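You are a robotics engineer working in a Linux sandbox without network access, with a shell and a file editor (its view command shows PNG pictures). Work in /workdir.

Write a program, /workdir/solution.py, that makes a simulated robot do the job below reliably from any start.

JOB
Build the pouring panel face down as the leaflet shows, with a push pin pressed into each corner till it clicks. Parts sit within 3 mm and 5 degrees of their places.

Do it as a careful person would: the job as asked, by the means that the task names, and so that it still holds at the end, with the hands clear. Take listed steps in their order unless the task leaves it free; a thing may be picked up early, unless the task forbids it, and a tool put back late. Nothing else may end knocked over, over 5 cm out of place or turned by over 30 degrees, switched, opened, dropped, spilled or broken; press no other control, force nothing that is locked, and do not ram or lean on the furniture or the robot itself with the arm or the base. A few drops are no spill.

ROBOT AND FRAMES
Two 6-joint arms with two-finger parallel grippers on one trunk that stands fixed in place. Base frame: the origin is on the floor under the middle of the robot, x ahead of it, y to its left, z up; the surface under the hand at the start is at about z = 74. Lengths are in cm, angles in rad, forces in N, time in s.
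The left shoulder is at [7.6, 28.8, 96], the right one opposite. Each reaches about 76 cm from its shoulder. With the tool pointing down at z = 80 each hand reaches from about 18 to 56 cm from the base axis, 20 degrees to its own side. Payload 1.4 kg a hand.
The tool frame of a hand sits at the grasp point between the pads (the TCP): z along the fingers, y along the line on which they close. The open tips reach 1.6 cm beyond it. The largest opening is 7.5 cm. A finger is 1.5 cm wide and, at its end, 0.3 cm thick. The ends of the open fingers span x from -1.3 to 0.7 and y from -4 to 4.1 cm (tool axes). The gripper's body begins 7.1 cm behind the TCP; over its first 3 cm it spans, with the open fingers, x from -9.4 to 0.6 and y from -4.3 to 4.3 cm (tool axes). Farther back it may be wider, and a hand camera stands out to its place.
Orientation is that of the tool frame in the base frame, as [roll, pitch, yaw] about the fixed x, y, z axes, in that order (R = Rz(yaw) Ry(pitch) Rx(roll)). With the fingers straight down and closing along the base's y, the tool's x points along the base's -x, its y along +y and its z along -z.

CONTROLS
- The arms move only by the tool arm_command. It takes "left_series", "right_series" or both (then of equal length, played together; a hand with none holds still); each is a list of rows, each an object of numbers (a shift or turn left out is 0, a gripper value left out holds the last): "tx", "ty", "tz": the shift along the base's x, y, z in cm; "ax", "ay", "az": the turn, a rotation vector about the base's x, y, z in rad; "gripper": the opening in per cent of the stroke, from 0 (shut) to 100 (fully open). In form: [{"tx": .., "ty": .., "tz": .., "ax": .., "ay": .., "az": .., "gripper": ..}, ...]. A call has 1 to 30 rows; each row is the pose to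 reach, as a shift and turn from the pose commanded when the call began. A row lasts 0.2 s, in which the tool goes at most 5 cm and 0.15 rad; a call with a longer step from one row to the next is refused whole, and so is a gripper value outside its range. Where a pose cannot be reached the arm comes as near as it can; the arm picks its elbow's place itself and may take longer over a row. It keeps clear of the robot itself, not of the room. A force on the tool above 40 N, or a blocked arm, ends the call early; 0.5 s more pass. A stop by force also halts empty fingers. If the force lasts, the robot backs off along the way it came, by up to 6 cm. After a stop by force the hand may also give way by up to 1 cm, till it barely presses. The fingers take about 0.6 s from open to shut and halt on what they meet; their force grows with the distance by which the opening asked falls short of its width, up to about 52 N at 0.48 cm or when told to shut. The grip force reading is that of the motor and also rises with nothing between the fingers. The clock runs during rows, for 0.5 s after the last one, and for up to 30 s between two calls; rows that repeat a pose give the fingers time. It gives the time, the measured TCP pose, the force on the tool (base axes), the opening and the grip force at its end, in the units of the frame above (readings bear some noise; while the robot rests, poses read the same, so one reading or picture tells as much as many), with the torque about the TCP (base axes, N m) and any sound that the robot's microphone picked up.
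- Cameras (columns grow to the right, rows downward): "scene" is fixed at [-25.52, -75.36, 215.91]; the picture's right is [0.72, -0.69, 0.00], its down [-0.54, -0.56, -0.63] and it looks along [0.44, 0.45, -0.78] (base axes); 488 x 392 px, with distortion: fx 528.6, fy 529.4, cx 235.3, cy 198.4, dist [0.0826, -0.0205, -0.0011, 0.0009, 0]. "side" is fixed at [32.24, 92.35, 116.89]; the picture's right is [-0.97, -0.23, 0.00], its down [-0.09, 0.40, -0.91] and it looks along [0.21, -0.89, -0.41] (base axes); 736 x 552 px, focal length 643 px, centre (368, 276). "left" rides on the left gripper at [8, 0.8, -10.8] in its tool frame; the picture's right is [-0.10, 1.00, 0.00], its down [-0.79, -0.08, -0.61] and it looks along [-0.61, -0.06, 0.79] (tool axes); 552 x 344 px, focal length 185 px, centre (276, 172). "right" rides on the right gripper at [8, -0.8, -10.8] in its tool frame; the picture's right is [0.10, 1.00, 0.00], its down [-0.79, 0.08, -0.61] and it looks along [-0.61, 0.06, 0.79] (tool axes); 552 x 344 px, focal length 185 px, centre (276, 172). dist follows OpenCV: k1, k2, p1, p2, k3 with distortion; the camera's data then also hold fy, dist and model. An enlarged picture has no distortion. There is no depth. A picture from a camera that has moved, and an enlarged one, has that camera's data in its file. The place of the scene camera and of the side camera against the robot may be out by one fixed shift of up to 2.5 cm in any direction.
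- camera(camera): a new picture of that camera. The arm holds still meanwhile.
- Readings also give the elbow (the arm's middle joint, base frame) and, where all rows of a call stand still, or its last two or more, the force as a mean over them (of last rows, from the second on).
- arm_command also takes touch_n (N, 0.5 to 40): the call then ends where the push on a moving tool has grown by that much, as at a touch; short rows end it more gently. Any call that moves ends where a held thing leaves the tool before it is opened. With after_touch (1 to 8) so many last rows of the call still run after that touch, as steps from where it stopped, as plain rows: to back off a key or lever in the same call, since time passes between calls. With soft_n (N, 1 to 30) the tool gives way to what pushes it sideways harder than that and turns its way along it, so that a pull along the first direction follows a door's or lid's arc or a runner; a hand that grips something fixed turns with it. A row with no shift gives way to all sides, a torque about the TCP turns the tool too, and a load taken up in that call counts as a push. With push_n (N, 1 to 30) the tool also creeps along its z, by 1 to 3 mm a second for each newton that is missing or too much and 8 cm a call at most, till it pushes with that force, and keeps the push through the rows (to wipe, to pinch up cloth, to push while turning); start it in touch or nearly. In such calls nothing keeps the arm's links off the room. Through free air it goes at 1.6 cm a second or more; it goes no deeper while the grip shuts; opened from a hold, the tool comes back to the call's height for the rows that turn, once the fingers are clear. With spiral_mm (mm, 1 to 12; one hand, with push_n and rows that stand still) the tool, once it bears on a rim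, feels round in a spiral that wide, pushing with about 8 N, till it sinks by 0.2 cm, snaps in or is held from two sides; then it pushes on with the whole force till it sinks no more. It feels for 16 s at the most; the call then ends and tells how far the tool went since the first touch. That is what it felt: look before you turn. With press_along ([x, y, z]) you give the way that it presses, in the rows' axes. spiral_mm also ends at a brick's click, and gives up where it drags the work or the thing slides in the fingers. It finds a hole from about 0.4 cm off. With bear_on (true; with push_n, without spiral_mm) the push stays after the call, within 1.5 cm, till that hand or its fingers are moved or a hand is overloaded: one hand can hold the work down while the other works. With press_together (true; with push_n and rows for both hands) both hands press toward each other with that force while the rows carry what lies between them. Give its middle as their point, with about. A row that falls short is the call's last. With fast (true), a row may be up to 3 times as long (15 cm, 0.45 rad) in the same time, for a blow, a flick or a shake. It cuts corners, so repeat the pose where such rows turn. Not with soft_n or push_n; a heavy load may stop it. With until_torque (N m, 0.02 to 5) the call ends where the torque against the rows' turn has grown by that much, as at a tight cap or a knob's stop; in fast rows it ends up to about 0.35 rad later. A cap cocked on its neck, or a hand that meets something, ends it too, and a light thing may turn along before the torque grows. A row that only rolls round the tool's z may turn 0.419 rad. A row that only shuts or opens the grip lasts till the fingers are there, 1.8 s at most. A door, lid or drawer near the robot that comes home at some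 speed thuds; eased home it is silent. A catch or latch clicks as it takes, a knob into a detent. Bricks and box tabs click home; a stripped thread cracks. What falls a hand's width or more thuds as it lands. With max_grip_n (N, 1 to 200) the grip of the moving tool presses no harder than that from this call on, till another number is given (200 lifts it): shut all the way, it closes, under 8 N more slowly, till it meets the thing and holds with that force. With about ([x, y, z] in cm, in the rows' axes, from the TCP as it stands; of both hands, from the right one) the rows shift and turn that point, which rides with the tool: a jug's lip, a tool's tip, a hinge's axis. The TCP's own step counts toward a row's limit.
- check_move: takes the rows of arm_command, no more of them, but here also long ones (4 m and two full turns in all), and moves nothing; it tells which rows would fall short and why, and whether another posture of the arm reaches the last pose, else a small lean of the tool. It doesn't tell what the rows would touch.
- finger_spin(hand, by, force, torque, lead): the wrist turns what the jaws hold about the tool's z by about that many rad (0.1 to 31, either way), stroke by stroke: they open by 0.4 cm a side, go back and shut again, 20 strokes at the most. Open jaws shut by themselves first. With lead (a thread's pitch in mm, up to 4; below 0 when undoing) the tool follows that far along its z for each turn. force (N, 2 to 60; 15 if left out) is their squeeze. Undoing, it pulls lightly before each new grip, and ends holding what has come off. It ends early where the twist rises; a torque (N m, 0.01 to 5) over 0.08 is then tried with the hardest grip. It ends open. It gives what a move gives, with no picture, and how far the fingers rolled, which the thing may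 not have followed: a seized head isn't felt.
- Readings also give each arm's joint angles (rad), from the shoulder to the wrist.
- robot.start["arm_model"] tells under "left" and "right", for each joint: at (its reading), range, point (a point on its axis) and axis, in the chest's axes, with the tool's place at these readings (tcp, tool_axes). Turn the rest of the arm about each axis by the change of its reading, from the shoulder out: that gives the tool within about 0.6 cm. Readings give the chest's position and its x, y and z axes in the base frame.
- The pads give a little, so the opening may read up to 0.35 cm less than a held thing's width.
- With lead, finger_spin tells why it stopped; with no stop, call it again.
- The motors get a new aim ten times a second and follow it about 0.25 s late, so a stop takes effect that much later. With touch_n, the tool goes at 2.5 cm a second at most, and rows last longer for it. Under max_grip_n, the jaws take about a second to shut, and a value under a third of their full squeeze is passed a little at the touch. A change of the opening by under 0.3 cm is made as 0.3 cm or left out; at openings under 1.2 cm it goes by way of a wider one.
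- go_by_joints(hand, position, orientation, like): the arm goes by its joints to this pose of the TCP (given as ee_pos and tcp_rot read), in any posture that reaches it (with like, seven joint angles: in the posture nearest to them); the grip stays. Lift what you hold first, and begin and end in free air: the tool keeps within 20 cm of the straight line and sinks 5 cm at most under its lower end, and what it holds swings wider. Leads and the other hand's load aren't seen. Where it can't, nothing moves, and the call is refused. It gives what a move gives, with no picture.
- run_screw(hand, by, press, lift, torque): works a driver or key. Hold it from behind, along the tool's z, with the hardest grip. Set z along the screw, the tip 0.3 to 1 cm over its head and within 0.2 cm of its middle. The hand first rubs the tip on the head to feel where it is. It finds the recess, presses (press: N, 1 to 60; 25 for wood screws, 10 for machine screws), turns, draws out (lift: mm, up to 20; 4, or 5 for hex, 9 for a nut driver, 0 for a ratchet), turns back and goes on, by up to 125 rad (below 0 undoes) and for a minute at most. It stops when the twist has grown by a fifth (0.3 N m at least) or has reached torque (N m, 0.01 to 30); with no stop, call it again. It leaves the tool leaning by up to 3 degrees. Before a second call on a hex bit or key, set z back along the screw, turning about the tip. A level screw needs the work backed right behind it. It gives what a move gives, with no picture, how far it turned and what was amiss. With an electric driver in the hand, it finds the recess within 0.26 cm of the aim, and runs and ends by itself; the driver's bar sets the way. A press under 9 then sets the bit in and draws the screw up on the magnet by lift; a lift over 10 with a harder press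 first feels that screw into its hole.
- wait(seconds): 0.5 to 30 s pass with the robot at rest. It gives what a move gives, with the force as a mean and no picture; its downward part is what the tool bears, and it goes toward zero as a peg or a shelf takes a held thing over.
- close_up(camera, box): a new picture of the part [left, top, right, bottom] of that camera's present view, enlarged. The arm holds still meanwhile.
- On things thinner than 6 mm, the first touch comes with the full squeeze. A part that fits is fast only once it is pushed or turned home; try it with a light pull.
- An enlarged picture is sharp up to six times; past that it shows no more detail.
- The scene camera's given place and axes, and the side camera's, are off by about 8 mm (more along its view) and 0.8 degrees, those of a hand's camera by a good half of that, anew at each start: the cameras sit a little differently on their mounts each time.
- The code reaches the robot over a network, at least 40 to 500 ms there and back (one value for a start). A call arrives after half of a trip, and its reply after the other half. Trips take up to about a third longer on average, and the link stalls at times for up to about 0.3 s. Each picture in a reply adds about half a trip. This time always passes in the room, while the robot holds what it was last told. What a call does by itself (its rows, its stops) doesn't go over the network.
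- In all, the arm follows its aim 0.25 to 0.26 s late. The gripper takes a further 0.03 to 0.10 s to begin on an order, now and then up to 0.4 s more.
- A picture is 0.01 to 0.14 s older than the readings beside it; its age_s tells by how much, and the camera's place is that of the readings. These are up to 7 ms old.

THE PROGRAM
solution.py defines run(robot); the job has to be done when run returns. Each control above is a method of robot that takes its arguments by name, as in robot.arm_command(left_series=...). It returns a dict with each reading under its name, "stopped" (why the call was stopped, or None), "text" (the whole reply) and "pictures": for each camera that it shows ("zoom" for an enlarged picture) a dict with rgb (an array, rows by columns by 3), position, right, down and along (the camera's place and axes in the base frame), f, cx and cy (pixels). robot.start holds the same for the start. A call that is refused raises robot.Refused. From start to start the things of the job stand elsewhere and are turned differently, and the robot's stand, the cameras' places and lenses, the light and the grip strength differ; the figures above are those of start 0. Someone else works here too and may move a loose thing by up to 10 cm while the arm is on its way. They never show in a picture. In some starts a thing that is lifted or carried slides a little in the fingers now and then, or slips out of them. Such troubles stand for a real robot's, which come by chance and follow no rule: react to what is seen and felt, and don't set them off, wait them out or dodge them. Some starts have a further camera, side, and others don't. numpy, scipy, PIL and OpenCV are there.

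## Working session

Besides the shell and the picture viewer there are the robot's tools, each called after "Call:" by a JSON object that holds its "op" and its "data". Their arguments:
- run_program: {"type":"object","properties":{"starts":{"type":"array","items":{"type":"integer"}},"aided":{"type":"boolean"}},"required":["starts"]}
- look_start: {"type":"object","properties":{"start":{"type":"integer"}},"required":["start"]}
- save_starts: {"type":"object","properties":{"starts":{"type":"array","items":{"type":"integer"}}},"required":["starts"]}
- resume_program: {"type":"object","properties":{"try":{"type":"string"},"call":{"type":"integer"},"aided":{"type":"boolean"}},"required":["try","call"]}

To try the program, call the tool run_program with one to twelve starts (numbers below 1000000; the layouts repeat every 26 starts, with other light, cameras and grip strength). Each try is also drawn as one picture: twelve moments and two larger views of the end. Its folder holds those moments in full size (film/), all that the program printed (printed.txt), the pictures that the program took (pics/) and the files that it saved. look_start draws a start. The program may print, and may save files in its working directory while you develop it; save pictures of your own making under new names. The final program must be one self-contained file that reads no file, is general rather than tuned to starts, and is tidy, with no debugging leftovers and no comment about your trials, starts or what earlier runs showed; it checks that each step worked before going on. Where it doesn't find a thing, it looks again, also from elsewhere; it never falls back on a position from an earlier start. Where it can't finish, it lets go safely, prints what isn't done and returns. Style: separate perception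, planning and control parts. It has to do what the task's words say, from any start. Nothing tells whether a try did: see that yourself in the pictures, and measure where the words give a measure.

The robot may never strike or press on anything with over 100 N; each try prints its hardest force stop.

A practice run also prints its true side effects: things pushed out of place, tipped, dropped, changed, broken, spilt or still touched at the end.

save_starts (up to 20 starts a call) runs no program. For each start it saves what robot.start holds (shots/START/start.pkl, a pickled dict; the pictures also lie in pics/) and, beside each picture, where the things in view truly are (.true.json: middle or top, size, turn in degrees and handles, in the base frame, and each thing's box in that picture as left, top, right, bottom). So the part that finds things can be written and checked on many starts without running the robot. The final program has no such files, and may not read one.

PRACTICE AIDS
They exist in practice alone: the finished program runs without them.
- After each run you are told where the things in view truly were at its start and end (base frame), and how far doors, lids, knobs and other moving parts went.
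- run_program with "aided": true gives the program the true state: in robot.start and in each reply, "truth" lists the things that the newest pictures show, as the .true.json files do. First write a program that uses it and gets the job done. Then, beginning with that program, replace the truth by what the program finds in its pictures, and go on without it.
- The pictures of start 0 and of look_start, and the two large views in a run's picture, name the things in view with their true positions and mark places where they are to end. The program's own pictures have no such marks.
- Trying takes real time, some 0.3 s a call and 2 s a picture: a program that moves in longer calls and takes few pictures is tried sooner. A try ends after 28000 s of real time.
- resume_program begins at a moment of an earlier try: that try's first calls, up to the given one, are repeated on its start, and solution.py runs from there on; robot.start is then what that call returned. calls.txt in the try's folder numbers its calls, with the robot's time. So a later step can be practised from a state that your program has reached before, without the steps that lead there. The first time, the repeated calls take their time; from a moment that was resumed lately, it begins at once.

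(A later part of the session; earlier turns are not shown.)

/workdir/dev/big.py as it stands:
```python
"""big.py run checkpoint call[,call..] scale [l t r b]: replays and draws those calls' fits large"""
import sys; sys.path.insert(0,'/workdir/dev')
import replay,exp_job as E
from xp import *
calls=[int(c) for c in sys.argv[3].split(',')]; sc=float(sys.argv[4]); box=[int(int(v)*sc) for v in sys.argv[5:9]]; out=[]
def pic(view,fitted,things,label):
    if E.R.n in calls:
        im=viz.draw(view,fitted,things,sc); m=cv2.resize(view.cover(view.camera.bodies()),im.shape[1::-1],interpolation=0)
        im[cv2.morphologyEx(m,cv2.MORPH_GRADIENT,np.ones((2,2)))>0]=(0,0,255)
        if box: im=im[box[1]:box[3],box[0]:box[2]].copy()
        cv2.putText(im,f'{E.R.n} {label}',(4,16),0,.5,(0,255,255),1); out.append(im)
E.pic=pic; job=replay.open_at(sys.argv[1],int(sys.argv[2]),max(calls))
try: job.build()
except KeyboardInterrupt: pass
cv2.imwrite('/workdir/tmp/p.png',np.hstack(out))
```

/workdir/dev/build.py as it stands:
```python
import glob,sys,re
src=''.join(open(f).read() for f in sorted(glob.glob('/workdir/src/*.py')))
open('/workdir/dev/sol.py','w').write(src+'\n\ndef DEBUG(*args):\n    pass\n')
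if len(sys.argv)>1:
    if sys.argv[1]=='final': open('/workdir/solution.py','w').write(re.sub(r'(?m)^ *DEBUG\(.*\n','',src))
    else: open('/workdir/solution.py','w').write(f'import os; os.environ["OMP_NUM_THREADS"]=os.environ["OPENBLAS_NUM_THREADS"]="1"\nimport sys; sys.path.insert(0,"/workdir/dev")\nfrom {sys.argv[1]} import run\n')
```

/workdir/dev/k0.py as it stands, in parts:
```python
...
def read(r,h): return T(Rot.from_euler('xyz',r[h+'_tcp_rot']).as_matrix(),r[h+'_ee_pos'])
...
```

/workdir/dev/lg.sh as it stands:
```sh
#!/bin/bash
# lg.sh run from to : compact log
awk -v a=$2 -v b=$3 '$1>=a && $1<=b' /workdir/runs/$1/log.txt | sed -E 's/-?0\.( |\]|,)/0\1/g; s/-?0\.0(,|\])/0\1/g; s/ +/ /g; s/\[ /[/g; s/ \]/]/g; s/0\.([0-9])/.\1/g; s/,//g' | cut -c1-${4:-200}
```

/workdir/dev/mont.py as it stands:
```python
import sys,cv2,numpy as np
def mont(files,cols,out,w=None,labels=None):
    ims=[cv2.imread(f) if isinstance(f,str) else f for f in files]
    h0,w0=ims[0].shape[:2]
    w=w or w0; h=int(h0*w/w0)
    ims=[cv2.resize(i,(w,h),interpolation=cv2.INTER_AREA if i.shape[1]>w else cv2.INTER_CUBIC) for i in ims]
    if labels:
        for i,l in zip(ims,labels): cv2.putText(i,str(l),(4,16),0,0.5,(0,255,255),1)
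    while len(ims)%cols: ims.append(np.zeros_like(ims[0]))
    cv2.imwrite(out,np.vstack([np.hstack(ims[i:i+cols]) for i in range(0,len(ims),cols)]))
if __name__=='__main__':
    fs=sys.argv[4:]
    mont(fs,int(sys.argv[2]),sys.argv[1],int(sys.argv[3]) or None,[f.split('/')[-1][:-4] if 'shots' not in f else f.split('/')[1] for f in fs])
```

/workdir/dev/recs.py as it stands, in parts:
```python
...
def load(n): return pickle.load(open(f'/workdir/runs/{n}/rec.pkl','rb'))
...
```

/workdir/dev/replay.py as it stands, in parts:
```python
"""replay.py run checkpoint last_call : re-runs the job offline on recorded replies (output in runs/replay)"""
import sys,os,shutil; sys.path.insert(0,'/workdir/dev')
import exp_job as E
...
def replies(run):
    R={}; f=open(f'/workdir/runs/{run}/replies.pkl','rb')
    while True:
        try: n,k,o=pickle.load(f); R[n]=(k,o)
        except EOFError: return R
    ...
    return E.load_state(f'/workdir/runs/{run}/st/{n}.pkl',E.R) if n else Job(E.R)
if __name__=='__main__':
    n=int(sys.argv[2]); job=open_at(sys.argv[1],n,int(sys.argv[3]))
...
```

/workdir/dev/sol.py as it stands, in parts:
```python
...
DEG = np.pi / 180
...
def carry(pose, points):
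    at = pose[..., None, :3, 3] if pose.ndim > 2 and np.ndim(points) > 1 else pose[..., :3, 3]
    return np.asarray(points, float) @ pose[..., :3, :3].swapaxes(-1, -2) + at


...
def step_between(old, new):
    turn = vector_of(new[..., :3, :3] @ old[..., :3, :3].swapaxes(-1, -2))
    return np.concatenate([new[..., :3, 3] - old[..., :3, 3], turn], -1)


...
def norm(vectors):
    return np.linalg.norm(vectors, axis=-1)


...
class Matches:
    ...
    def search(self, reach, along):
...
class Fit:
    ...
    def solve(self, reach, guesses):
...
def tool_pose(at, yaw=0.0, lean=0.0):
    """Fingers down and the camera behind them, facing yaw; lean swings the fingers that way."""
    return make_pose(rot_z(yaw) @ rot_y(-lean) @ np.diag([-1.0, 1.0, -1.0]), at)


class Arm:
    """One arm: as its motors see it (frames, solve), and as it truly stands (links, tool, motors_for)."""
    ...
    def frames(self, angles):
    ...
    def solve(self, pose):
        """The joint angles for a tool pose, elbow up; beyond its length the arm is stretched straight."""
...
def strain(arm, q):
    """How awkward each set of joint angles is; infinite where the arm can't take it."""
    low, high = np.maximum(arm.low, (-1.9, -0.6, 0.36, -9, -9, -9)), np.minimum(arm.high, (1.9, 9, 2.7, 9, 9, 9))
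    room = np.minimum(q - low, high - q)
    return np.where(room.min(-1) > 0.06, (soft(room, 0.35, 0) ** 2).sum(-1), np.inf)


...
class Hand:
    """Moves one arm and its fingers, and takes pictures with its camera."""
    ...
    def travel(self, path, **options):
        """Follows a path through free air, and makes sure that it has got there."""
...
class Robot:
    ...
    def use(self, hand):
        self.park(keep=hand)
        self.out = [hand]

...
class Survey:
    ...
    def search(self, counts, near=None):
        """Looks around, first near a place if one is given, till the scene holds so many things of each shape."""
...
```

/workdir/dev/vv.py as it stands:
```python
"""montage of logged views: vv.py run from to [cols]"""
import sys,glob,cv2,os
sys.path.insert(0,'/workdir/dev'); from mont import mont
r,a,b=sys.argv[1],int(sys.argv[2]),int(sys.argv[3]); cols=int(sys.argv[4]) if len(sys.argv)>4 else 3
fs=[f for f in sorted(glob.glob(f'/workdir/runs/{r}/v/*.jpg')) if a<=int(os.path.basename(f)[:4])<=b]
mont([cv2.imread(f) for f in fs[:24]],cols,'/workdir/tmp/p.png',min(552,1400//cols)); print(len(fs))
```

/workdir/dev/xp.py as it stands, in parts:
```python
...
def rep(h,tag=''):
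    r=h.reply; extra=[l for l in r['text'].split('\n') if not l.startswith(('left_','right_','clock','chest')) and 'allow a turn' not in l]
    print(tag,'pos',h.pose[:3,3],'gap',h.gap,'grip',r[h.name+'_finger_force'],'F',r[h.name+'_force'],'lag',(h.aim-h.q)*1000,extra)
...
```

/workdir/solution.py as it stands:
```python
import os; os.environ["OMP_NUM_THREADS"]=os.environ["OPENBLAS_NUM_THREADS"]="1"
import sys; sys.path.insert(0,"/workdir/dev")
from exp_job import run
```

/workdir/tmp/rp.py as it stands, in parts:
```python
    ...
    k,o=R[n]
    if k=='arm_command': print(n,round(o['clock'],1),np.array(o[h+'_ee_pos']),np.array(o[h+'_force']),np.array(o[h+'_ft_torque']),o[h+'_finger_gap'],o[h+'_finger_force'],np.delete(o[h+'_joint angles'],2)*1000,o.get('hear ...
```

View /workdir/tmp/p.png

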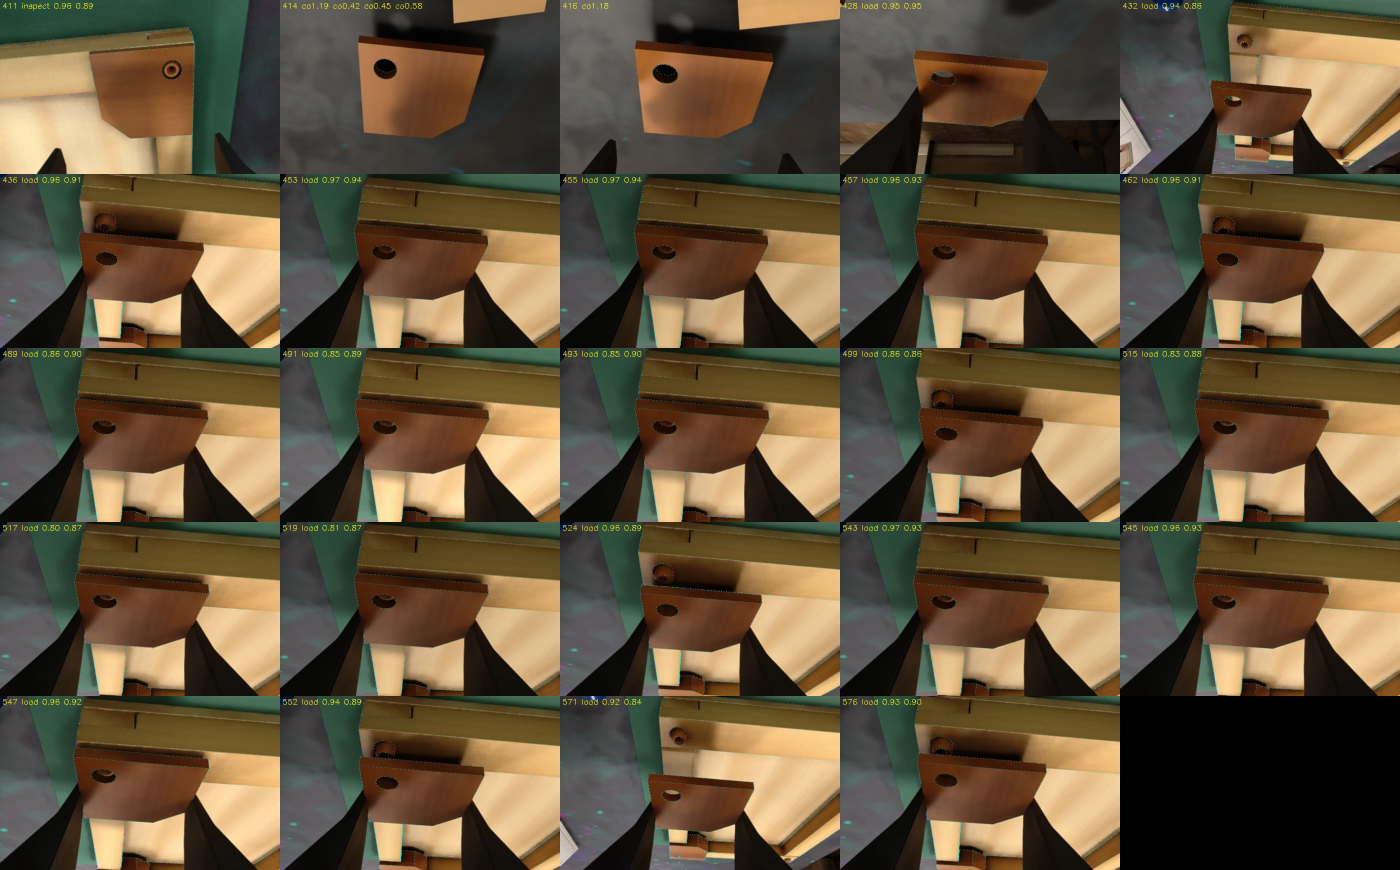

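```bash
cd /workdir && dev/lg.sh 031_start8 440 620 150 | cut -c1-130; python3 dev/vv.py 031_start8 445 600 5
```

```text
 440 plunged [[-.09 .07 .09]]
 442 down [[-.05 .07 0]]
 443 load .93/.93 all .88 gap 5.48 slip [0 0 -.01 0 0 0] panel [.04 .07 -.11]
 443 seen [[-.14 -.03 .12]]
 447 inspect .91 all .83 off [[-.02 -.02 0]] tilt [0 0]
 447 pick push pin right cost .1 from [46. -35. 75.] to [52. 23. 77.] relay False q [.93 1.29 .76 .1 1.91 .26]
 450 confirm .98 moved [.08 .21 -.04 0 0 0]
 452 confirm .98 moved [-.03 -.04 -.01 0 0 0]
 462 grip 1.85 miss [-.04 -.02 -.02]
 464 load .78/.78 all .78 gap 1.85 slip [.02 .1 .06 -.01 -.02 .02] 
 464 mount push pin right cost .1 from [46. -35. 80] to [52. 23. 77.] relay False q [.9 1.26 .83 .06 1.74 .14]
 468 load .69/.68 all .86 gap 1.85 slip [-.04 -.01 .05 -.01 -.01 .01] panel [.02 -.17 -.01]
 473 load .55/.56 all .81 gap 1.85 slip [.03 .02 0 0 .03 0] panel [.02 .04 .04]
 478 entry [[-.1 -.01 1.33]] joint 1 way [-.17 -.22 -1.]
 483 plunged [[-.07 -.03 1.09]]
 486 down [[-.01 .31 1.13]]
 487 load .59/.59 all .81 gap 1.85 slip [-.16 .04 .4 0 0 0] panel [0 0 -.07]
 487 seen [[.36 .62 1.18]]
 493 load .50/.58 all .62 gap 1.85 slip [.01 .01 .02 0 .01 -.01] panel [-.13 -.54 .07]
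 507 entry [[-.1 .18 1.8]] joint 1 way [-.18 -.22 -1.]
 511 plunged [[-.1 .09 .93]]
 512 down [[-.03 .15 .87]]
 513 load .56/.57 all .66 gap 1.85 slip [-.16 .02 .41 0 .01 0] panel [-.31 -.26 -.03]
 513 seen [[.43 .81 .97]]
 519 load .59/.55 all .65 gap 1.85 slip [-.16 .03 .38 0 -.01 0] panel [-.45 -.61 .07]
 524 entry [[-.02 .08 1.44]] joint 1 way [-.18 -.22 -1.]
 529 plunged [[.07 .14 1.46]]
 535 load .59/.60 all .70 gap 1.85 slip [-.16 .01 .4 0 -.01 0] panel [.02 -.15 -.03]
 540 entry [[.02 -.14 1.5]] joint 1 way [-.18 -.22 -1.]
 545 plunged [[.14 -.05 1.43]]
 551 load .62/.60 all .69 gap 1.85 slip [-.14 0 .37 -.01 0 .01] panel [-.02 0 .03]
 557 entry [[-.06 .1 1.6]] joint 1 way [-.18 -.22 -1.]
 563 plunged [[-.09 -.01 1.42]]
 564 TROUBLE the push pin does not go on its dowel
 565 mount push pin right cost .1 from [51. 21. 82.] to [51. 21. 77.] relay False q [.93 1.17 .99 .01 1.91 .24]
 568 load .65/.66 all .75 gap 1.85 slip [-.04 -.01 .05 0 -.02 0] panel [.12 -.04 -.11]
 573 load .57/.56 all .67 gap 1.85 slip [-.17 0 .38 0 -.03 0] panel [-.35 .13 .19]
 582 entry [[-.01 .1 1.65]] joint 1 way [-.17 -.23 -1.]
 585 plunged [[.01 .02 .94]]
 586 down [[.07 .1 .85]]
 587 load .51/.52 all .66 gap 1.85 slip [-.17 0 .36 0 -.03 0] panel [.03 -.05 .01]
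 587 seen [[0 .16 .87]]
 591 inspect .62 all .73 off [[-.06 .1 .49]] tilt [.07 .07]
 591 press
 591 left q [.18 .87 1.26 .89 1.6 .19] lean 5
 595 inspect .72 all .80 off [[-.3 -.25 .22]] tilt [.05 .06]
 595 TROUBLE a push pin does not sit right
 595 pick push pin right cost .1 from [51. 21. 79.] to [51. 22. 77.] relay False q [.93 1.19 .98 -.01 1.91 .26]
 598 confirm .92 moved [-.02 -.06 .02 .01 0 .2]
 598 pick push pin right cost .1 from [51. 21. 79.] to [51. 22. 77.] relay False q [.93 1.19 .98 -.01 1.91 .26]
 600 confirm .88 moved [0 .13 .09 .01 -.01 -.02]
 602 confirm .88 moved [.04 -.07 -.14 0 0 .03]
 617 grip 1.89 miss [.07 -.15 -.28]
 619 load .57/.58 all .57 gap 1.89 slip [-.22 .16 .28 -.02 .02 .03] 
 619 mount push pin right cost .1 from [51. 22. 83.] to [51. 22. 77.] relay False q [.94 1.18 1.01 -.05 1.95 .24]
19
```

View /workdir/tmp/p.png

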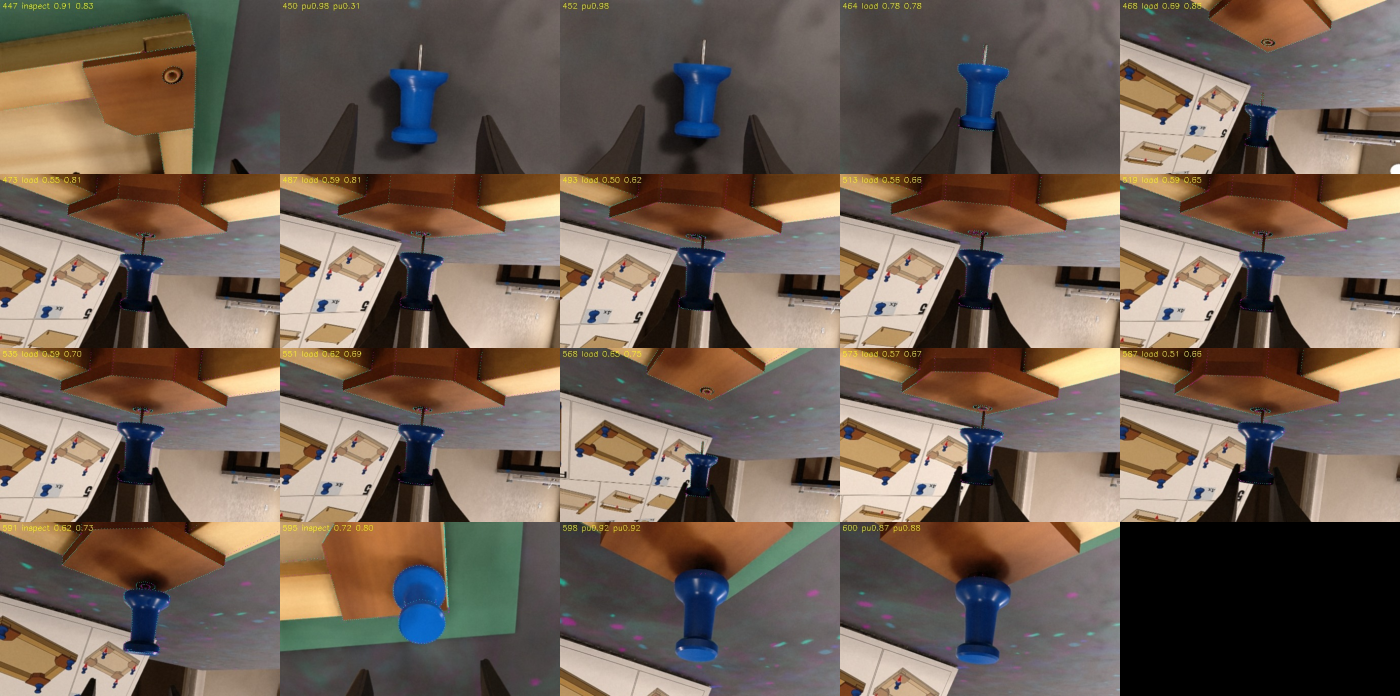

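```bash
cd /workdir && export OMP_NUM_THREADS=1 OPENBLAS_NUM_THREADS=1; python3 dev/big.py 031_start8 565 587,591,595 2.0 165 10 395 344
```

```text
replay ends at 596 arm_command
```

View /workdir/tmp/p.png

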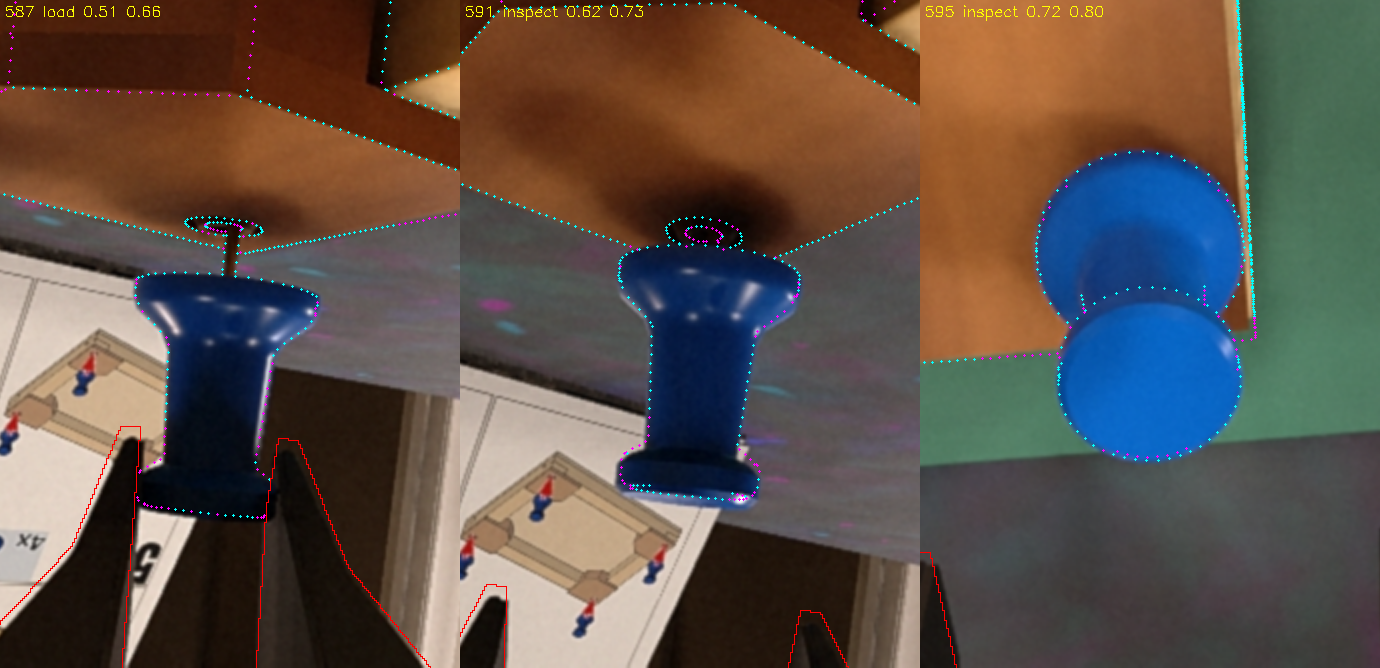

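```bash
cd /workdir && for r in 4 7 18 8; do grep -A8 "pick push pin" runs/031_start$r/log.txt | grep -E " grip| load" | awk '/grip/{g=$0; getline; print g, $0}' | sed -E 's/-?0\.( |\]|,)/0\1/g; s/ +/ /g; s/0\.([0-9])/.\1/g' | cut -c1-130; done; dev/lg.sh 031_start8 794 1190 110 | grep -v "load" | head -40
```

```text
 742 grip 1.89 miss [-.12 -.06 -.08] 744 load .79/.17 all .79 gap 1.89 slip [-.07 -.87 -.02 .14 .02 -.27] 
 841 grip 1.89 miss [-.01 -.02 -.07] 843 load .11/.16 all .11 gap 1.89 slip [ .44 -.01 .36 .04 -.09 -.1 ] 
 587 grip 1.88 miss [ .03 .02 -.06] 589 load .68/.71 all .68 gap 1.88 slip [-.08 -.12 0 -.01 .01 .03] 
 617 grip 1.84 miss [-.06 .04 .06] 619 load .88/.77 all .88 gap 1.84 slip [ .09 -.08 .07 .01 -.02 -.02] 
 698 grip 1.84 miss [ .22 -.16 -.12] 700 load .76/.76 all .76 gap 1.84 slip [-.02 .04 -.01 .01 -.01 .02] 
 726 grip 1.86 miss [-.07 .04 .05] 728 load .84/.83 all .84 gap 1.86 slip [ .05 .13 0 -.03 -.02 .05] 
 799 grip 1.84 miss [ .04 -.02 -.03] 801 load .83/.83 all .83 gap 1.84 slip [ .02 -.11 -.03 -.01 0 -.02] 
 825 grip 1.84 miss [-.08 .05 .12] 827 load .84/.85 all .84 gap 1.84 slip [ .09 -.09 .05 .01 -.01 -.02] 
 558 grip 1.87 miss [-.03 .14 .33] 560 load .87/.84 all .87 gap 1.87 slip [-.03 .51 .04 -.09 -.01 .16] 
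 462 grip 1.85 miss [-.04 -.02 -.02] 464 load .78/.78 all .78 gap 1.85 slip [ .02 .1 .06 -.01 -.02 .02] 
 617 grip 1.89 miss [ .07 -.15 -.28] 619 load .57/.58 all .57 gap 1.89 slip [-.22 .16 .28 -.02 .02 .03] 
 742 grip 1.85 miss [.04 .04 .04] 744 load .82/.84 all .82 gap 1.85 slip [-.05 .03 .1 0 -.03 0 ] 
 811 grip 1.85 miss [-.08 .01 -.01] 813 load .82/.81 all .82 gap 1.85 slip [ .11 .09 .01 -.01 0 .02] 
1213 grip 1.85 miss [-.04 .03 -.04] 1215 load .85/.84 all .85 gap 1.85 slip [ 0 .04 .1 0 -.01 0 ] 
1285 grip 1.89 miss [-.01 -.03 -.15] 1287 load .64/.49 all .64 gap 1.89 slip [-.09 -.78 .08 -.17 .02 -.23] 
1311 grip 1.85 miss [-.03 -.11 -.04] 1313 load .76/.78 all .76 gap 1.85 slip [ .01 -.07 .07 .02 -.03 -.03] 
 794 inspect .87 all .87 off [[0 -.04 .04]] tilt [-.03 0]
 794 pick push pin right cost 1.9 from [26. -3. 75.] to [34. -1. 77.] relay False q [.51 .47 2.34 -.33 .67 -.7
 796 confirm 1.03 moved [.08 .02 -.06 -.02 -.02 0]
 798 confirm 1.02 moved [.03 .01 -.05 0 0 0]
 811 grip 1.85 miss [-.08 .01 -.01]
 813 mount push pin right cost 1.9 from [26. -3. 80] to [34. -1. 77.] relay False q [1.1 .46 2.34 -.3 2.43 .78
 841 entry [[.03 .13 5.32]] joint 1 way [-.24 -.47 -1.]
 859 plunged [[.1 .24 5.3]]
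 888 entry [[3.13 6.49 12.74]] joint 1 way [-.23 -.49 -1.]
 931 plunged [[.46 .13 7.42]]
 957 entry [[5.1 1.58 17.48]] joint 1 way [-.23 -.49 -1.]
1016 plunged [[.55 -1.14 8.02]]
1042 entry [[5.38 1.66 17.68]] joint 1 way [-.23 -.49 -1.]
1101 plunged [[.57 -.95 7.76]]
1127 entry [[4.83 1.03 17.42]] joint 1 way [-.23 -.49 -1.]
1186 plunged [[.23 -1.78 8.26]]
1187 TROUBLE the push pin does not go on its dowel
1187 lay push pin right cost 4.5 from [42. 17. 105.] to [33. -7. 75.] relay True q [.26 .93 1.6 .98 .99 1.01]
```

```bash
cd /workdir && dev/lg.sh 031_start18 612 680 150; echo; dev/lg.sh 031_start4 815 850 150; echo; dev/lg.sh 031_start7 800 1120 130 | grep -v load | awk 'NR<12 || NR>24'
```

```text
 613 inspect .78 all .79 off [[-.02 -.04 .03]] tilt [-.02 .01]
 613 pick push pin right cost 1.1 from [26. -10 75.] to [51. 1. 77.] relay False q [.72 .75 1.88 -.46 2.05 .24]
 617 confirm .91 moved [.06 .09 .11 -.01 -.01 .01]
 619 confirm .94 moved [.04 0 .02 0 0 0]
 645 TROUBLE the fingers do not get down to the push pin
 645 pick push pin right cost 1.3 from [26. -10 75.] to [51. 1. 77.] relay False q [.74 .77 1.94 -.64 2.08 .2]
 648 confirm .86 moved [-.07 -.01 .05 .03 .02 0]
 650 confirm .85 moved [.03 -.02 -.11 -.01 -.01 0]
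 676 TROUBLE the fingers do not get down to the push pin
 676 pick push pin right cost 1.2 from [26. -10 75.] to [51. 1. 77.] relay False q [.72 .75 1.83 -.36 2.03 .26]
 679 confirm .93 moved [-.01 .04 -.01 -.01 -.01 0]

 815 push 9 [-.08 -.01 .39] [1.3 .6 12.8]
 816 push 14 [-.13 -.05 .18] [1.2 .7 17.4]
 817 ! snap | None
 817 push 18 [-.23 -.11 -.29] [.8 .8 2.4]
 821 inspect .82 all .80 off [[-.01 .01 .03]] tilt [.02 .01]
 821 pick push pin left cost 2.6 from [57. -3. 75.] to [51. 24. 77.] relay False q [.4 .63 2.12 -.33 2.5 .79]
 824 confirm .91 moved [-.05 .03 -.08 0 0 -.01]
 826 confirm .91 moved [.04 .01 -.01 0 0 0]
 841 grip 1.89 miss [-.01 -.02 -.07]
 843 load .11/.16 all .11 gap 1.89 slip [.44 -.01 .36 .04 -.09 -.1] 
 843 TROUBLE the push pin is not to be seen in the fingers

 801 lay push pin right cost 4.6 from [55. -19. 80] to [33. -10 75.] relay True q [.55 .56 2.04 .5 1.76 1.51]
 811 pick push pin right cost 1.9 from [34. -11. 75.] to [29. 23. 77.] relay False q [1.25 .78 1.78 -.47 1.85 .33]
 813 confirm 1.01 moved [-.05 .02 -.02 -.02 -.02 .01]
 815 confirm .99 moved [0 0 -.02 0 0 0]
 825 grip 1.84 miss [-.08 .05 .12]
 827 mount push pin right cost 1.9 from [33. -11. 80] to [29. 23. 77.] relay False q [1.24 .77 1.78 -.47 1.84 .35]
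 856 entry [[.41 -.06 3.4]] joint 1 way [-.09 -.28 -1.]
 868 plunged [[.32 -.79 1.78]]
 894 entry [[-1.55 -2.98 5.51]] joint 1 way [-.09 -.28 -1.]
 913 plunged [[-1.56 -2.91 5.49]]
 939 entry [[-2.19 -2.71 8.61]] joint 1 way [-.09 -.28 -1.]
```

```bash
cd /workdir && cat > tmp/tx.py <<'EOF'
import sys; sys.path.insert(0,'/workdir/dev')
import replay; from xp import *
R=replay.replies(sys.argv[1]); h=sys.argv[2]
for n in map(int,sys.argv[3:]):
    k,o=R[n]
    if k!='arm_command': print(n,k); continue
    print(n,np.array(o[h+'_ee_pos']),np.array(o[h+'_force']),np.delete(o[h+'_joint angles'],2),'elbow',o[h+'_elbow'],[l[:260] for l in o['text'].split('\n') if not l.startswith(('left_','right_','clock','chest','stops')) and 'allow a turn' not in l])
EOF
python3 tmp/tx.py 031_start8 right 814 817 818 820 825 830 841; echo; python3 tmp/tx.py 031_start18 right 615 618 620 625 630 645; echo; python3 tmp/tx.py 031_start7 right 828 832 835 840 856;  python3 dev/vv.py 031_start4 822 845 3
```

```text
814 [32.47 -1.18 85.73] [1.8 1.7 0.2] [ 1.09  0.28  2.28 -0.07  2.4   0.76] elbow [10.21, -21.8, 121.41] []
817 [32.56 -1.05 85.7 ] [ 0.4 -0.6  2.2] [ 1.09  0.28  2.29 -0.09  2.4   0.76] elbow [10.21, -21.8, 121.41] ["right hand out of reach, approached as far as the arm can: row 2 (row 2: the arm would meet the robot's body; short by 0.4 cm and 0.0 rad)"]
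818 [32.55 -1.05 85.7 ] [ 0.  -0.3  1.5] [ 1.09  0.28  2.29 -0.09  2.4   0.76] elbow [10.21, -21.8, 121.41] ["right hand out of reach, approached as far as the arm can: row 1 (row 1: the arm would meet the robot's body; short by 0.8 cm and 0.017 rad)"]
820 [32.54 -1.06 85.69] [ 0.9 -0.5  1.7] [ 1.09  0.28  2.29 -0.09  2.4   0.76] elbow [10.21, -21.8, 121.41] ["right hand out of reach, approached as far as the arm can: row 1 (row 1: the arm would meet the robot's body; short by 0.8 cm and 0.017 rad)"]
825 [32.52 -1.07 85.67] [-0.1 -1.4  1. ] [ 1.09  0.28  2.29 -0.09  2.4   0.76] elbow [10.21, -21.8, 121.41] ["right hand out of reach, approached as far as the arm can: row 1 (row 1: the arm would meet the robot's body; short by 0.8 cm and 0.017 rad)"]
830 [32.48 -1.12 85.64] [0.6 0.1 0.8] [ 1.09  0.28  2.29 -0.09  2.4   0.76] elbow [10.21, -21.8, 121.41] ["right hand out of reach, approached as far as the arm can: row 1 (row 1: the arm would meet the robot's body; short by 0.9 cm and 0.017 rad)"]
841 [32.48 -1.13 85.63] [0.5 0.  1.9] [ 1.09  0.28  2.29 -0.09  2.41  0.76] elbow [10.29, -21.81, 121.41] ["right hand out of reach, approached as far as the arm can: row 1 (row 1: the arm would meet the robot's body; short by 0.7 cm and 0.017 rad)"]

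615 [25.68 -8.57 82.33] [ 1.  -0.2  2. ] [ 1.12  0.76  1.68  1.16  1.94 -0.65] elbow [14.7, -11.91, 115.19] ["right hand out of reach, approached as far as the arm can: row 25 (row 25: the arm would meet the robot's body; short by 0.7 cm and 0.035 rad)"]
618 [24.7  -8.12 81.54] [ 0.6 -0.2  2.5] [ 1.17  0.78  1.69  1.15  1.95 -0.67] elbow [14.01, -11.1, 114.79] ["right hand out of reach, approached as far as the arm can: row 2 (row 2: the arm would meet the robot's body; short by 1.0 cm and 0.0 rad)"]
620 [24.7  -8.26 81.12] [ 0.2 -1.8  2. ] [ 1.17  0.79  1.69  1.14  1.96 -0.67] elbow [14.11, -10.81, 114.5] []
625 [24.66 -8.25 80.98] [-0.3 -1.7  1.1] [ 1.18  0.8   1.69  1.14  1.96 -0.67] elbow [14.1, -10.69, 114.39] ["right hand out of reach, approached as far as the arm can: row 1 (row 1: the arm would meet the robot's body; short by 0.6 cm and 0.017 rad)"]
630 [24.66 -8.23 80.97] [-1.3 -1.8  1.2] [ 1.18  0.8   1.69  1.14  1.96 -0.67] elbow [14.1, -10.69, 114.39] ["right hand out of reach, approached as far as the arm can: row 1 (row 1: the arm would meet the robot's body; short by 0.6 cm and 0.017 rad)"]
645 [24.65 -8.21 80.95] [ 0.8 -1.8  0.9] [ 1.18  0.8   1.69  1.14  1.96 -0.67] elbow [14.1, -10.69, 114.39] ["right hand out of reach, approached as far as the arm can: row 1 (row 1: the arm would meet the robot's body; short by 0.5 cm and 0.017 rad)"]

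828 [27.4  23.47 87.01] [ 2.1  7.2 -1. ] [ 1.24  0.66  1.75 -0.3   1.83  0.35] elbow [11.92, -12.81, 116.9] []
832 [27.62 23.5  85.91] [-0.2 -1.7  2.4] [ 1.24  0.69  1.78 -0.41  1.85  0.34] elbow [12.1, -12.21, 116.39] ["right hand out of reach, approached as far as the arm can: row 4 (row 4: the arm would meet the robot's body; short by 0.6 cm and 0.0 rad)"]
835 [27.61 23.49 85.9 ] [ 0.8 -0.8  1.3] [ 1.24  0.69  1.78 -0.41  1.85  0.34] elbow [12.1, -12.21, 116.39] ["right hand out of reach, approached as far as the arm can: row 1 (row 1: the arm would meet the robot's body; short by 0.7 cm and 0.0 rad)"]
840 [27.58 23.49 85.86] [ 0.3 -0.2  1.6] [ 1.24  0.69  1.78 -0.41  1.85  0.34] elbow [12.1, -12.21, 116.39] ["right hand out of reach, approached as far as the arm can: row 1 (row 1: the arm would meet the robot's body; short by 0.7 cm and 0.0 rad)"]
856 [27.54 23.48 85.75] [ 0.  -0.6  1. ] [ 1.24  0.69  1.78 -0.41  1.85  0.34] elbow [11.99, -12.21, 116.38] ["right hand out of reach, approached as far as the arm can: row 1 (row 1: the arm would meet the robot's body; short by 0.6 cm and 0.0 rad)"]
3
```

View /workdir/tmp/p.png

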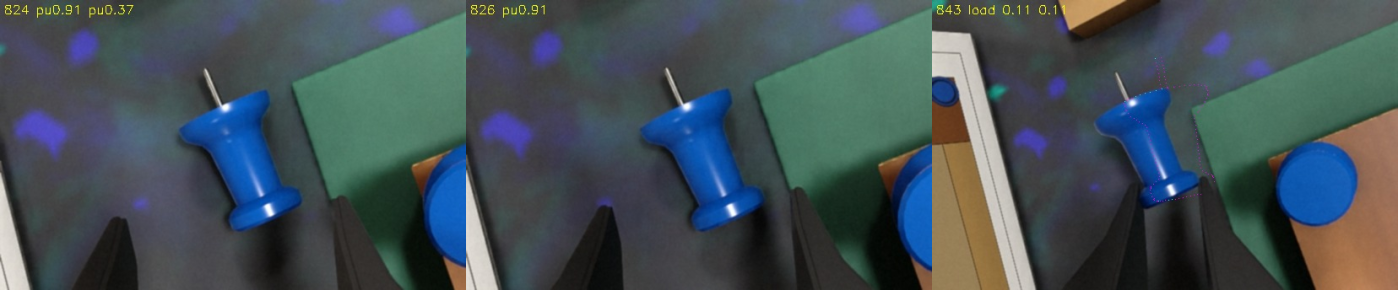

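```bash
cd /workdir && cat > dev/exp_body.py <<'EOF'
"""where the robot keeps clear of itself"""
from xp import *
import re
def run(robot):
    H=[Hand(robot,n) for n in ('right','left')]; rng=np.random.default_rng(1); out=[]
    for h,o in (H,H[::-1]):
        s=o.arm.side; o.travel([o.arm.solve(tool_pose((24,-52*s,100),-.9*s))]); s=h.arm.side
        h.travel([h.arm.solve(tool_pose((42,-20*s,98),.2*s,.3))])
        n=40000; at=np.c_[rng.uniform(18,45,n),rng.uniform(-60,35,n)*s,rng.uniform(75,92,n)]
        Q=h.arm.solve(tool_pose(at,rng.uniform(-np.pi,np.pi,n),rng.uniform(-45,75,n)*DEG)); Q=Q[np.isfinite(strain(h.arm,Q))]
        F=h.arm.frames(Q); Q=Q[np.min([F[4][:,0,3],F[5][:,0,3],carry(F[-1],[9,0,-12])[:,0],F[-1][:,0,3]],0)<21]
        for k,q in enumerate(Q[:330 if s>0 else 120]):
            qs=h.aim+np.outer(np.r_[np.linspace(.15,.6,6),np.linspace(.64,1,24)],q-h.aim)
            steps=step_between(h.arm.frames(h.aim)[-1],h.arm.frames(qs)[-1])
            try: r=robot.check_move(**{h.name+'_series':[dict(zip(h.ROW_KEYS,map(float,x))) for x in steps]})
            except robot.Refused as e: print('refused',e); continue
            out.append((h.name,qs,r['text']))
    pickle.dump(out,open('/workdir/tmp/body.pkl','wb')); print(len(out))
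EOF
python3 dev/build.py exp_body
```

```text
(no output)
```

Call:
{"op": "run_program", "data": {"starts": [4]}}

```text
start 4: the program ran to its end; ended at 191 s after 454 calls; force stops 0; side effects: none; picture: runs/032_start4/film.png
truly, at the start (base frame, cm): long bar middle [39.5, 32.9, 75.0], turned -1.0 degrees; short bar middle [40.1, -9.3, 75.0], turned -4.0 degrees; long bar middle [47.7, 40.0, 75.0], turned -168.0 degrees; short bar middle [41.1, -15.1, 75.0], turned 1.0 degrees; corner block middle [56.4, 50.3, 74.9], turned 140.0 degrees; corner block middle [29.3, 56.9, 74.9], turned -168.0 degrees; corner block middle [41.8, -28.8, 74.9], turned 16.0 degrees; corner block middle [52.6, -33.5, 74.9], turned 76.0 degrees; blue push pin middle [37.8, -6.6, 75.2], turned -104.0 degrees; blue push pin middle [53.5, -23.0, 75.4], turned 163.0 degrees; blue push pin middle [56.7, -2.4, 75.2], turned 166.0 degrees; blue push pin middle [69.8, -22.9, 75.2], turned -9.0 degrees; birch panel middle [42.0, 12.0, 75.9], turned -90.0 degrees
truly, at the end (base frame, cm): long bar middle [39.5, 32.9, 75.0], turned -1.0 degrees; short bar middle [40.1, -9.3, 75.0], turned -4.0 degrees; long bar middle [47.7, 40.0, 75.0], turned -168.0 degrees; short bar middle [41.1, -15.1, 75.0], turned 1.0 degrees; corner block middle [56.4, 50.3, 74.9], turned 140.0 degrees; corner block middle [29.3, 56.9, 74.9], turned -168.0 degrees; corner block middle [41.8, -28.8, 74.9], turned 16.0 degrees; corner block middle [52.6, -33.5, 74.9], turned 76.0 degrees; blue push pin middle [37.8, -6.6, 75.2], turned -104.0 degrees; blue push pin middle [53.5, -23.0, 75.4], turned 163.0 degrees; blue push pin middle [56.7, -2.4, 75.2], turned 166.0 degrees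; blue push pin middle [69.8, -22.9, 75.2], turned -9.0 degrees; birch panel middle [42.0, 12.0, 75.9], turned -90.0 degrees; panel leaflet middle [75.7, 9.1, 87.3], turned -98.0 degrees
450
```

```bash
cd /workdir && python3 - <<'EOF'
import pickle,re,collections
D=pickle.load(open('tmp/body.pkl','rb'))
for d in D[:5]: print(d[2][:420].replace('\n',' | ')); print()
print(collections.Counter(m for d in D for m in set(re.findall(r'row \d+: ([^;)]*)',d[2]))))
EOF
```

```text
every row is in reach

right hand would fall short: row 29, 30 (row 29: the arm would meet the robot's body; short by 0.5 cm and 0.017 rad; no clear posture reaches the last pose from here)

every row is in reach

every row is in reach

every row is in reach

Counter({"the arm would meet the robot's body": 110, 'joint 6 at its end (1 is at the shoulder': 2})
```

```bash
cd /workdir && cat > tmp/body.py <<'EOF'
import sys; sys.path.insert(0,'/workdir/dev')
from xp import *
import re
st=pickle.load(open('/workdir/shots/4/start.pkl','rb')); A={n:Arm(n,st) for n in('left','right')}
D=pickle.load(open('/workdir/tmp/body.pkl','rb')); free=[]; hit=[]
for n,qs,t in D:
    m=re.search(r'short: row (\d+)',t)
    if not m: free+=[(n,q) for q in qs[::-3]]
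    elif 'body' in t:
        k=int(m.group(1))-1; hit.append((n,qs[k])); free+=[(n,q) for q in qs[max(0,k-9):k-1:2]]
hit+=[('right',np.array(q)) for q in ([1.09,.28,2.29,-.09,2.4,.76],[1.18,.8,1.69,1.14,1.96,-.67],[1.24,.69,1.78,-.41,1.85,.34])]
def pts(S):
    out=[]
    for n,q in S:
        F=A[n].frames(q); p=np.array([F[2][:3,3],F[3][:3,3],F[4][:3,3],carry(F[-1],[-4.4,0,-9]),carry(F[-1],[9,0,-12]),F[-1][:3,3]]); p[:,1]*=A[n].side; out.append(p)
    return np.array(out)
if __name__=='__main__':
    Pf,Ph=pts(free),pts(hit)
    import matplotlib; matplotlib.use('agg'); import matplotlib.pyplot as plt
    fig,ax=plt.subplots(2,4,figsize=(14,8))
    for c,(k,name) in enumerate(((1,'j4'),(2,'wrist'),(3,'body'),(4,'camera'))):
        ax[0,c].plot(Pf[:,k,1],Pf[:,k,0],'g.',ms=2); ax[0,c].plot(Ph[:,k,1],Ph[:,k,0],'r.',ms=5); ax[0,c].plot(Ph[-3:,k,1],Ph[-3:,k,0],'bx'); ax[0,c].set_title(name+' x vs y'); ax[0,c].set_ylim(5,40)
        ax[1,c].plot(Pf[:,k,0],Pf[:,k,2],'g.',ms=2); ax[1,c].plot(Ph[:,k,0],Ph[:,k,2],'r.',ms=5); ax[1,c].plot(Ph[-3:,k,0],Ph[-3:,k,2],'bx'); ax[1,c].set_title(name+' z vs x'); ax[1,c].set_xlim(5,40)
    plt.tight_layout(); plt.savefig('/workdir/tmp/p.png',dpi=95)
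EOF
python3 tmp/body.py
```

```text
Traceback (most recent call last):
  File "/workdir/tmp/body.py", line 19, in <module>
    import matplotlib; matplotlib.use('agg'); import matplotlib.pyplot as plt
    ^^^^^^^^^^^^^^^^^
ModuleNotFoundError: No module named 'matplotlib'
```

View /workdir/tmp/p.png

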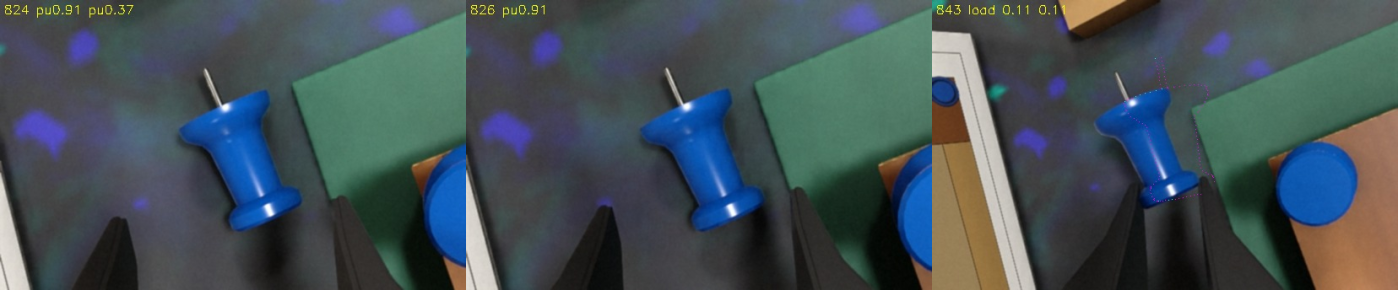

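```bash
cd /workdir && python3 - <<'EOF'
s=open('tmp/body.py').read()
s=s[:s.index('    import matplotlib')]+'''    im=np.full((640,1400,3),255,np.uint8)
    for c,(k,name) in enumerate(((1,'j4'),(2,'wrist'),(3,'body'),(4,'camera'))):
        for r in (0,1):
            f=(lambda p:(int(c*350+10+(p[1]+65)*3.2),int(310-(p[0]-5)*8.5))) if r==0 else (lambda p:(int(c*350+10+(p[0]-5)*9),int(630-(p[2]-74)*7)))
            for P,col,rad in((Pf,(0,170,0),1),(Ph,(0,0,255),2),(Ph[-3:],(255,0,0),4)):
                for p in P[:,k]:
                    if p[0]<40 and p[2]<117: cv2.circle(im,f(p),rad,col,-1)
            for v in ((10,15,20,25,30) if r==0 else ()): cv2.putText(im,str(v),f((v,-67,0)),0,.35,0)
            for v in ((-40,-20,0,20) if r==0 else ()): cv2.putText(im,str(v),f((5,v,0)),0,.35,0)
            for v in ((80,90,100,110) if r else ()): cv2.putText(im,str(v),f((4,0,v)),0,.35,0)
            for v in ((10,15,20,25,30) if r else ()): cv2.putText(im,str(v),f((v,0,74)),0,.35,0)
        cv2.putText(im,name,(c*350+150,14),0,.5,0)
    cv2.imwrite('/workdir/tmp/p.png',im)
'''
open('tmp/body.py','w').write(s)
EOF
python3 tmp/body.py
```

```text
(no output)
```

View /workdir/tmp/p.png

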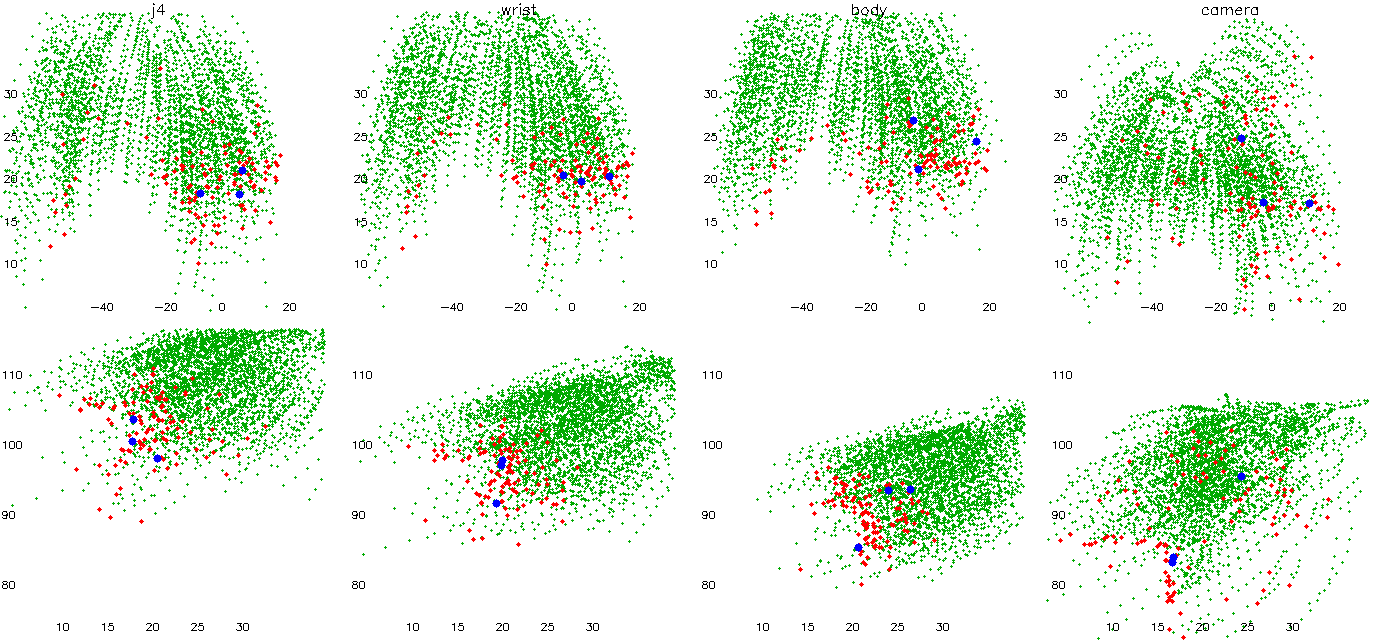

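```bash
cd /workdir && cat > tmp/body2.py <<'EOF'
from body import *
L=[(6,p) for p in itertools.product((-9,-4.4,0,4.5,9),(-4,0,4),(-16.6,-12,-8,-4,0))]+[(3,(0,0,0)),(3,(0,0,3.7)),(2,(-6,0,18)),(2,(-6,0,12))]
def P(S):
    out=[]
    for n in ('right','left'):
        Q=np.array([q for m,q in S if m==n]); F=A[n].frames(Q); p=np.stack([carry(F[k],np.array(x)*(1,A[n].side,1)) for k,x in L],1); p[...,1]*=A[n].side; out.append(p)
    return np.vstack(out)
Pf,Ph=P(free),P(hit)
def box(p,lo,hi): return norm(np.maximum(np.maximum(np.array(lo)-p,p-hi),0))
O={}
for x,z in itertools.product((12,14),(80,83)): O['plate',x,z]=lambda p,x=x,z=z:box(p,(-20,-45,70),(x,45,z))
for x in (0,7.6):
  for z in (85,90,96,102,130):
    for y in (0,-28.8,28.8): O['axis',x,y,z]=lambda p,x=x,y=y,z=z:box(p,(x,y,70),(x,y,z))
    for w in (15,29): O['wall',x,w,z]=lambda p,x=x,w=w,z=z:box(p,(x,-w,70),(x,w,z))
left=np.ones(len(Ph),bool); D={k:(f(Pf).min(0),f(Ph)) for k,f in O.items()}
for it in range(9):
    n,k,i=max((((d[left,i]<t[i]+.3).sum(),k,i) for k,(t,d) in D.items() for i in range(len(L))),key=lambda a:a[0])
    t,d=D[k]; print(n,k,L[i],t[i].round(1),'min hit',d[:,i].min().round(1)); left&=d[:,i]>=t[i]+.3
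print(left.sum(),len(left))
EOF
cd tmp && python3 body2.py
```

```text
19 ('plate', 12, 83) (6, (0, 4, 0)) 5.4 min hit 4.3
16 ('plate', 14, 80) (6, (9, 0, -12)) 3.8 min hit 3.0
14 ('plate', 14, 80) (6, (-9, 4, -4)) 5.2 min hit 3.2
9 ('plate', 14, 83) (6, (9, -4, 0)) 0.0 min hit 0.0
7 ('wall', 7.6, 29, 85) (6, (9, 4, -16.6)) 4.6 min hit 3.6
6 ('plate', 14, 83) (6, (-4.4, -4, 0)) 3.2 min hit 2.3
4 ('plate', 12, 83) (6, (-4.4, 4, -4)) 6.1 min hit 5.8
3 ('plate', 12, 80) (6, (0, 0, -12)) 9.8 min hit 8.1
3 ('plate', 14, 83) (6, (9, -4, -12)) 2.6 min hit 1.8
32 113
```

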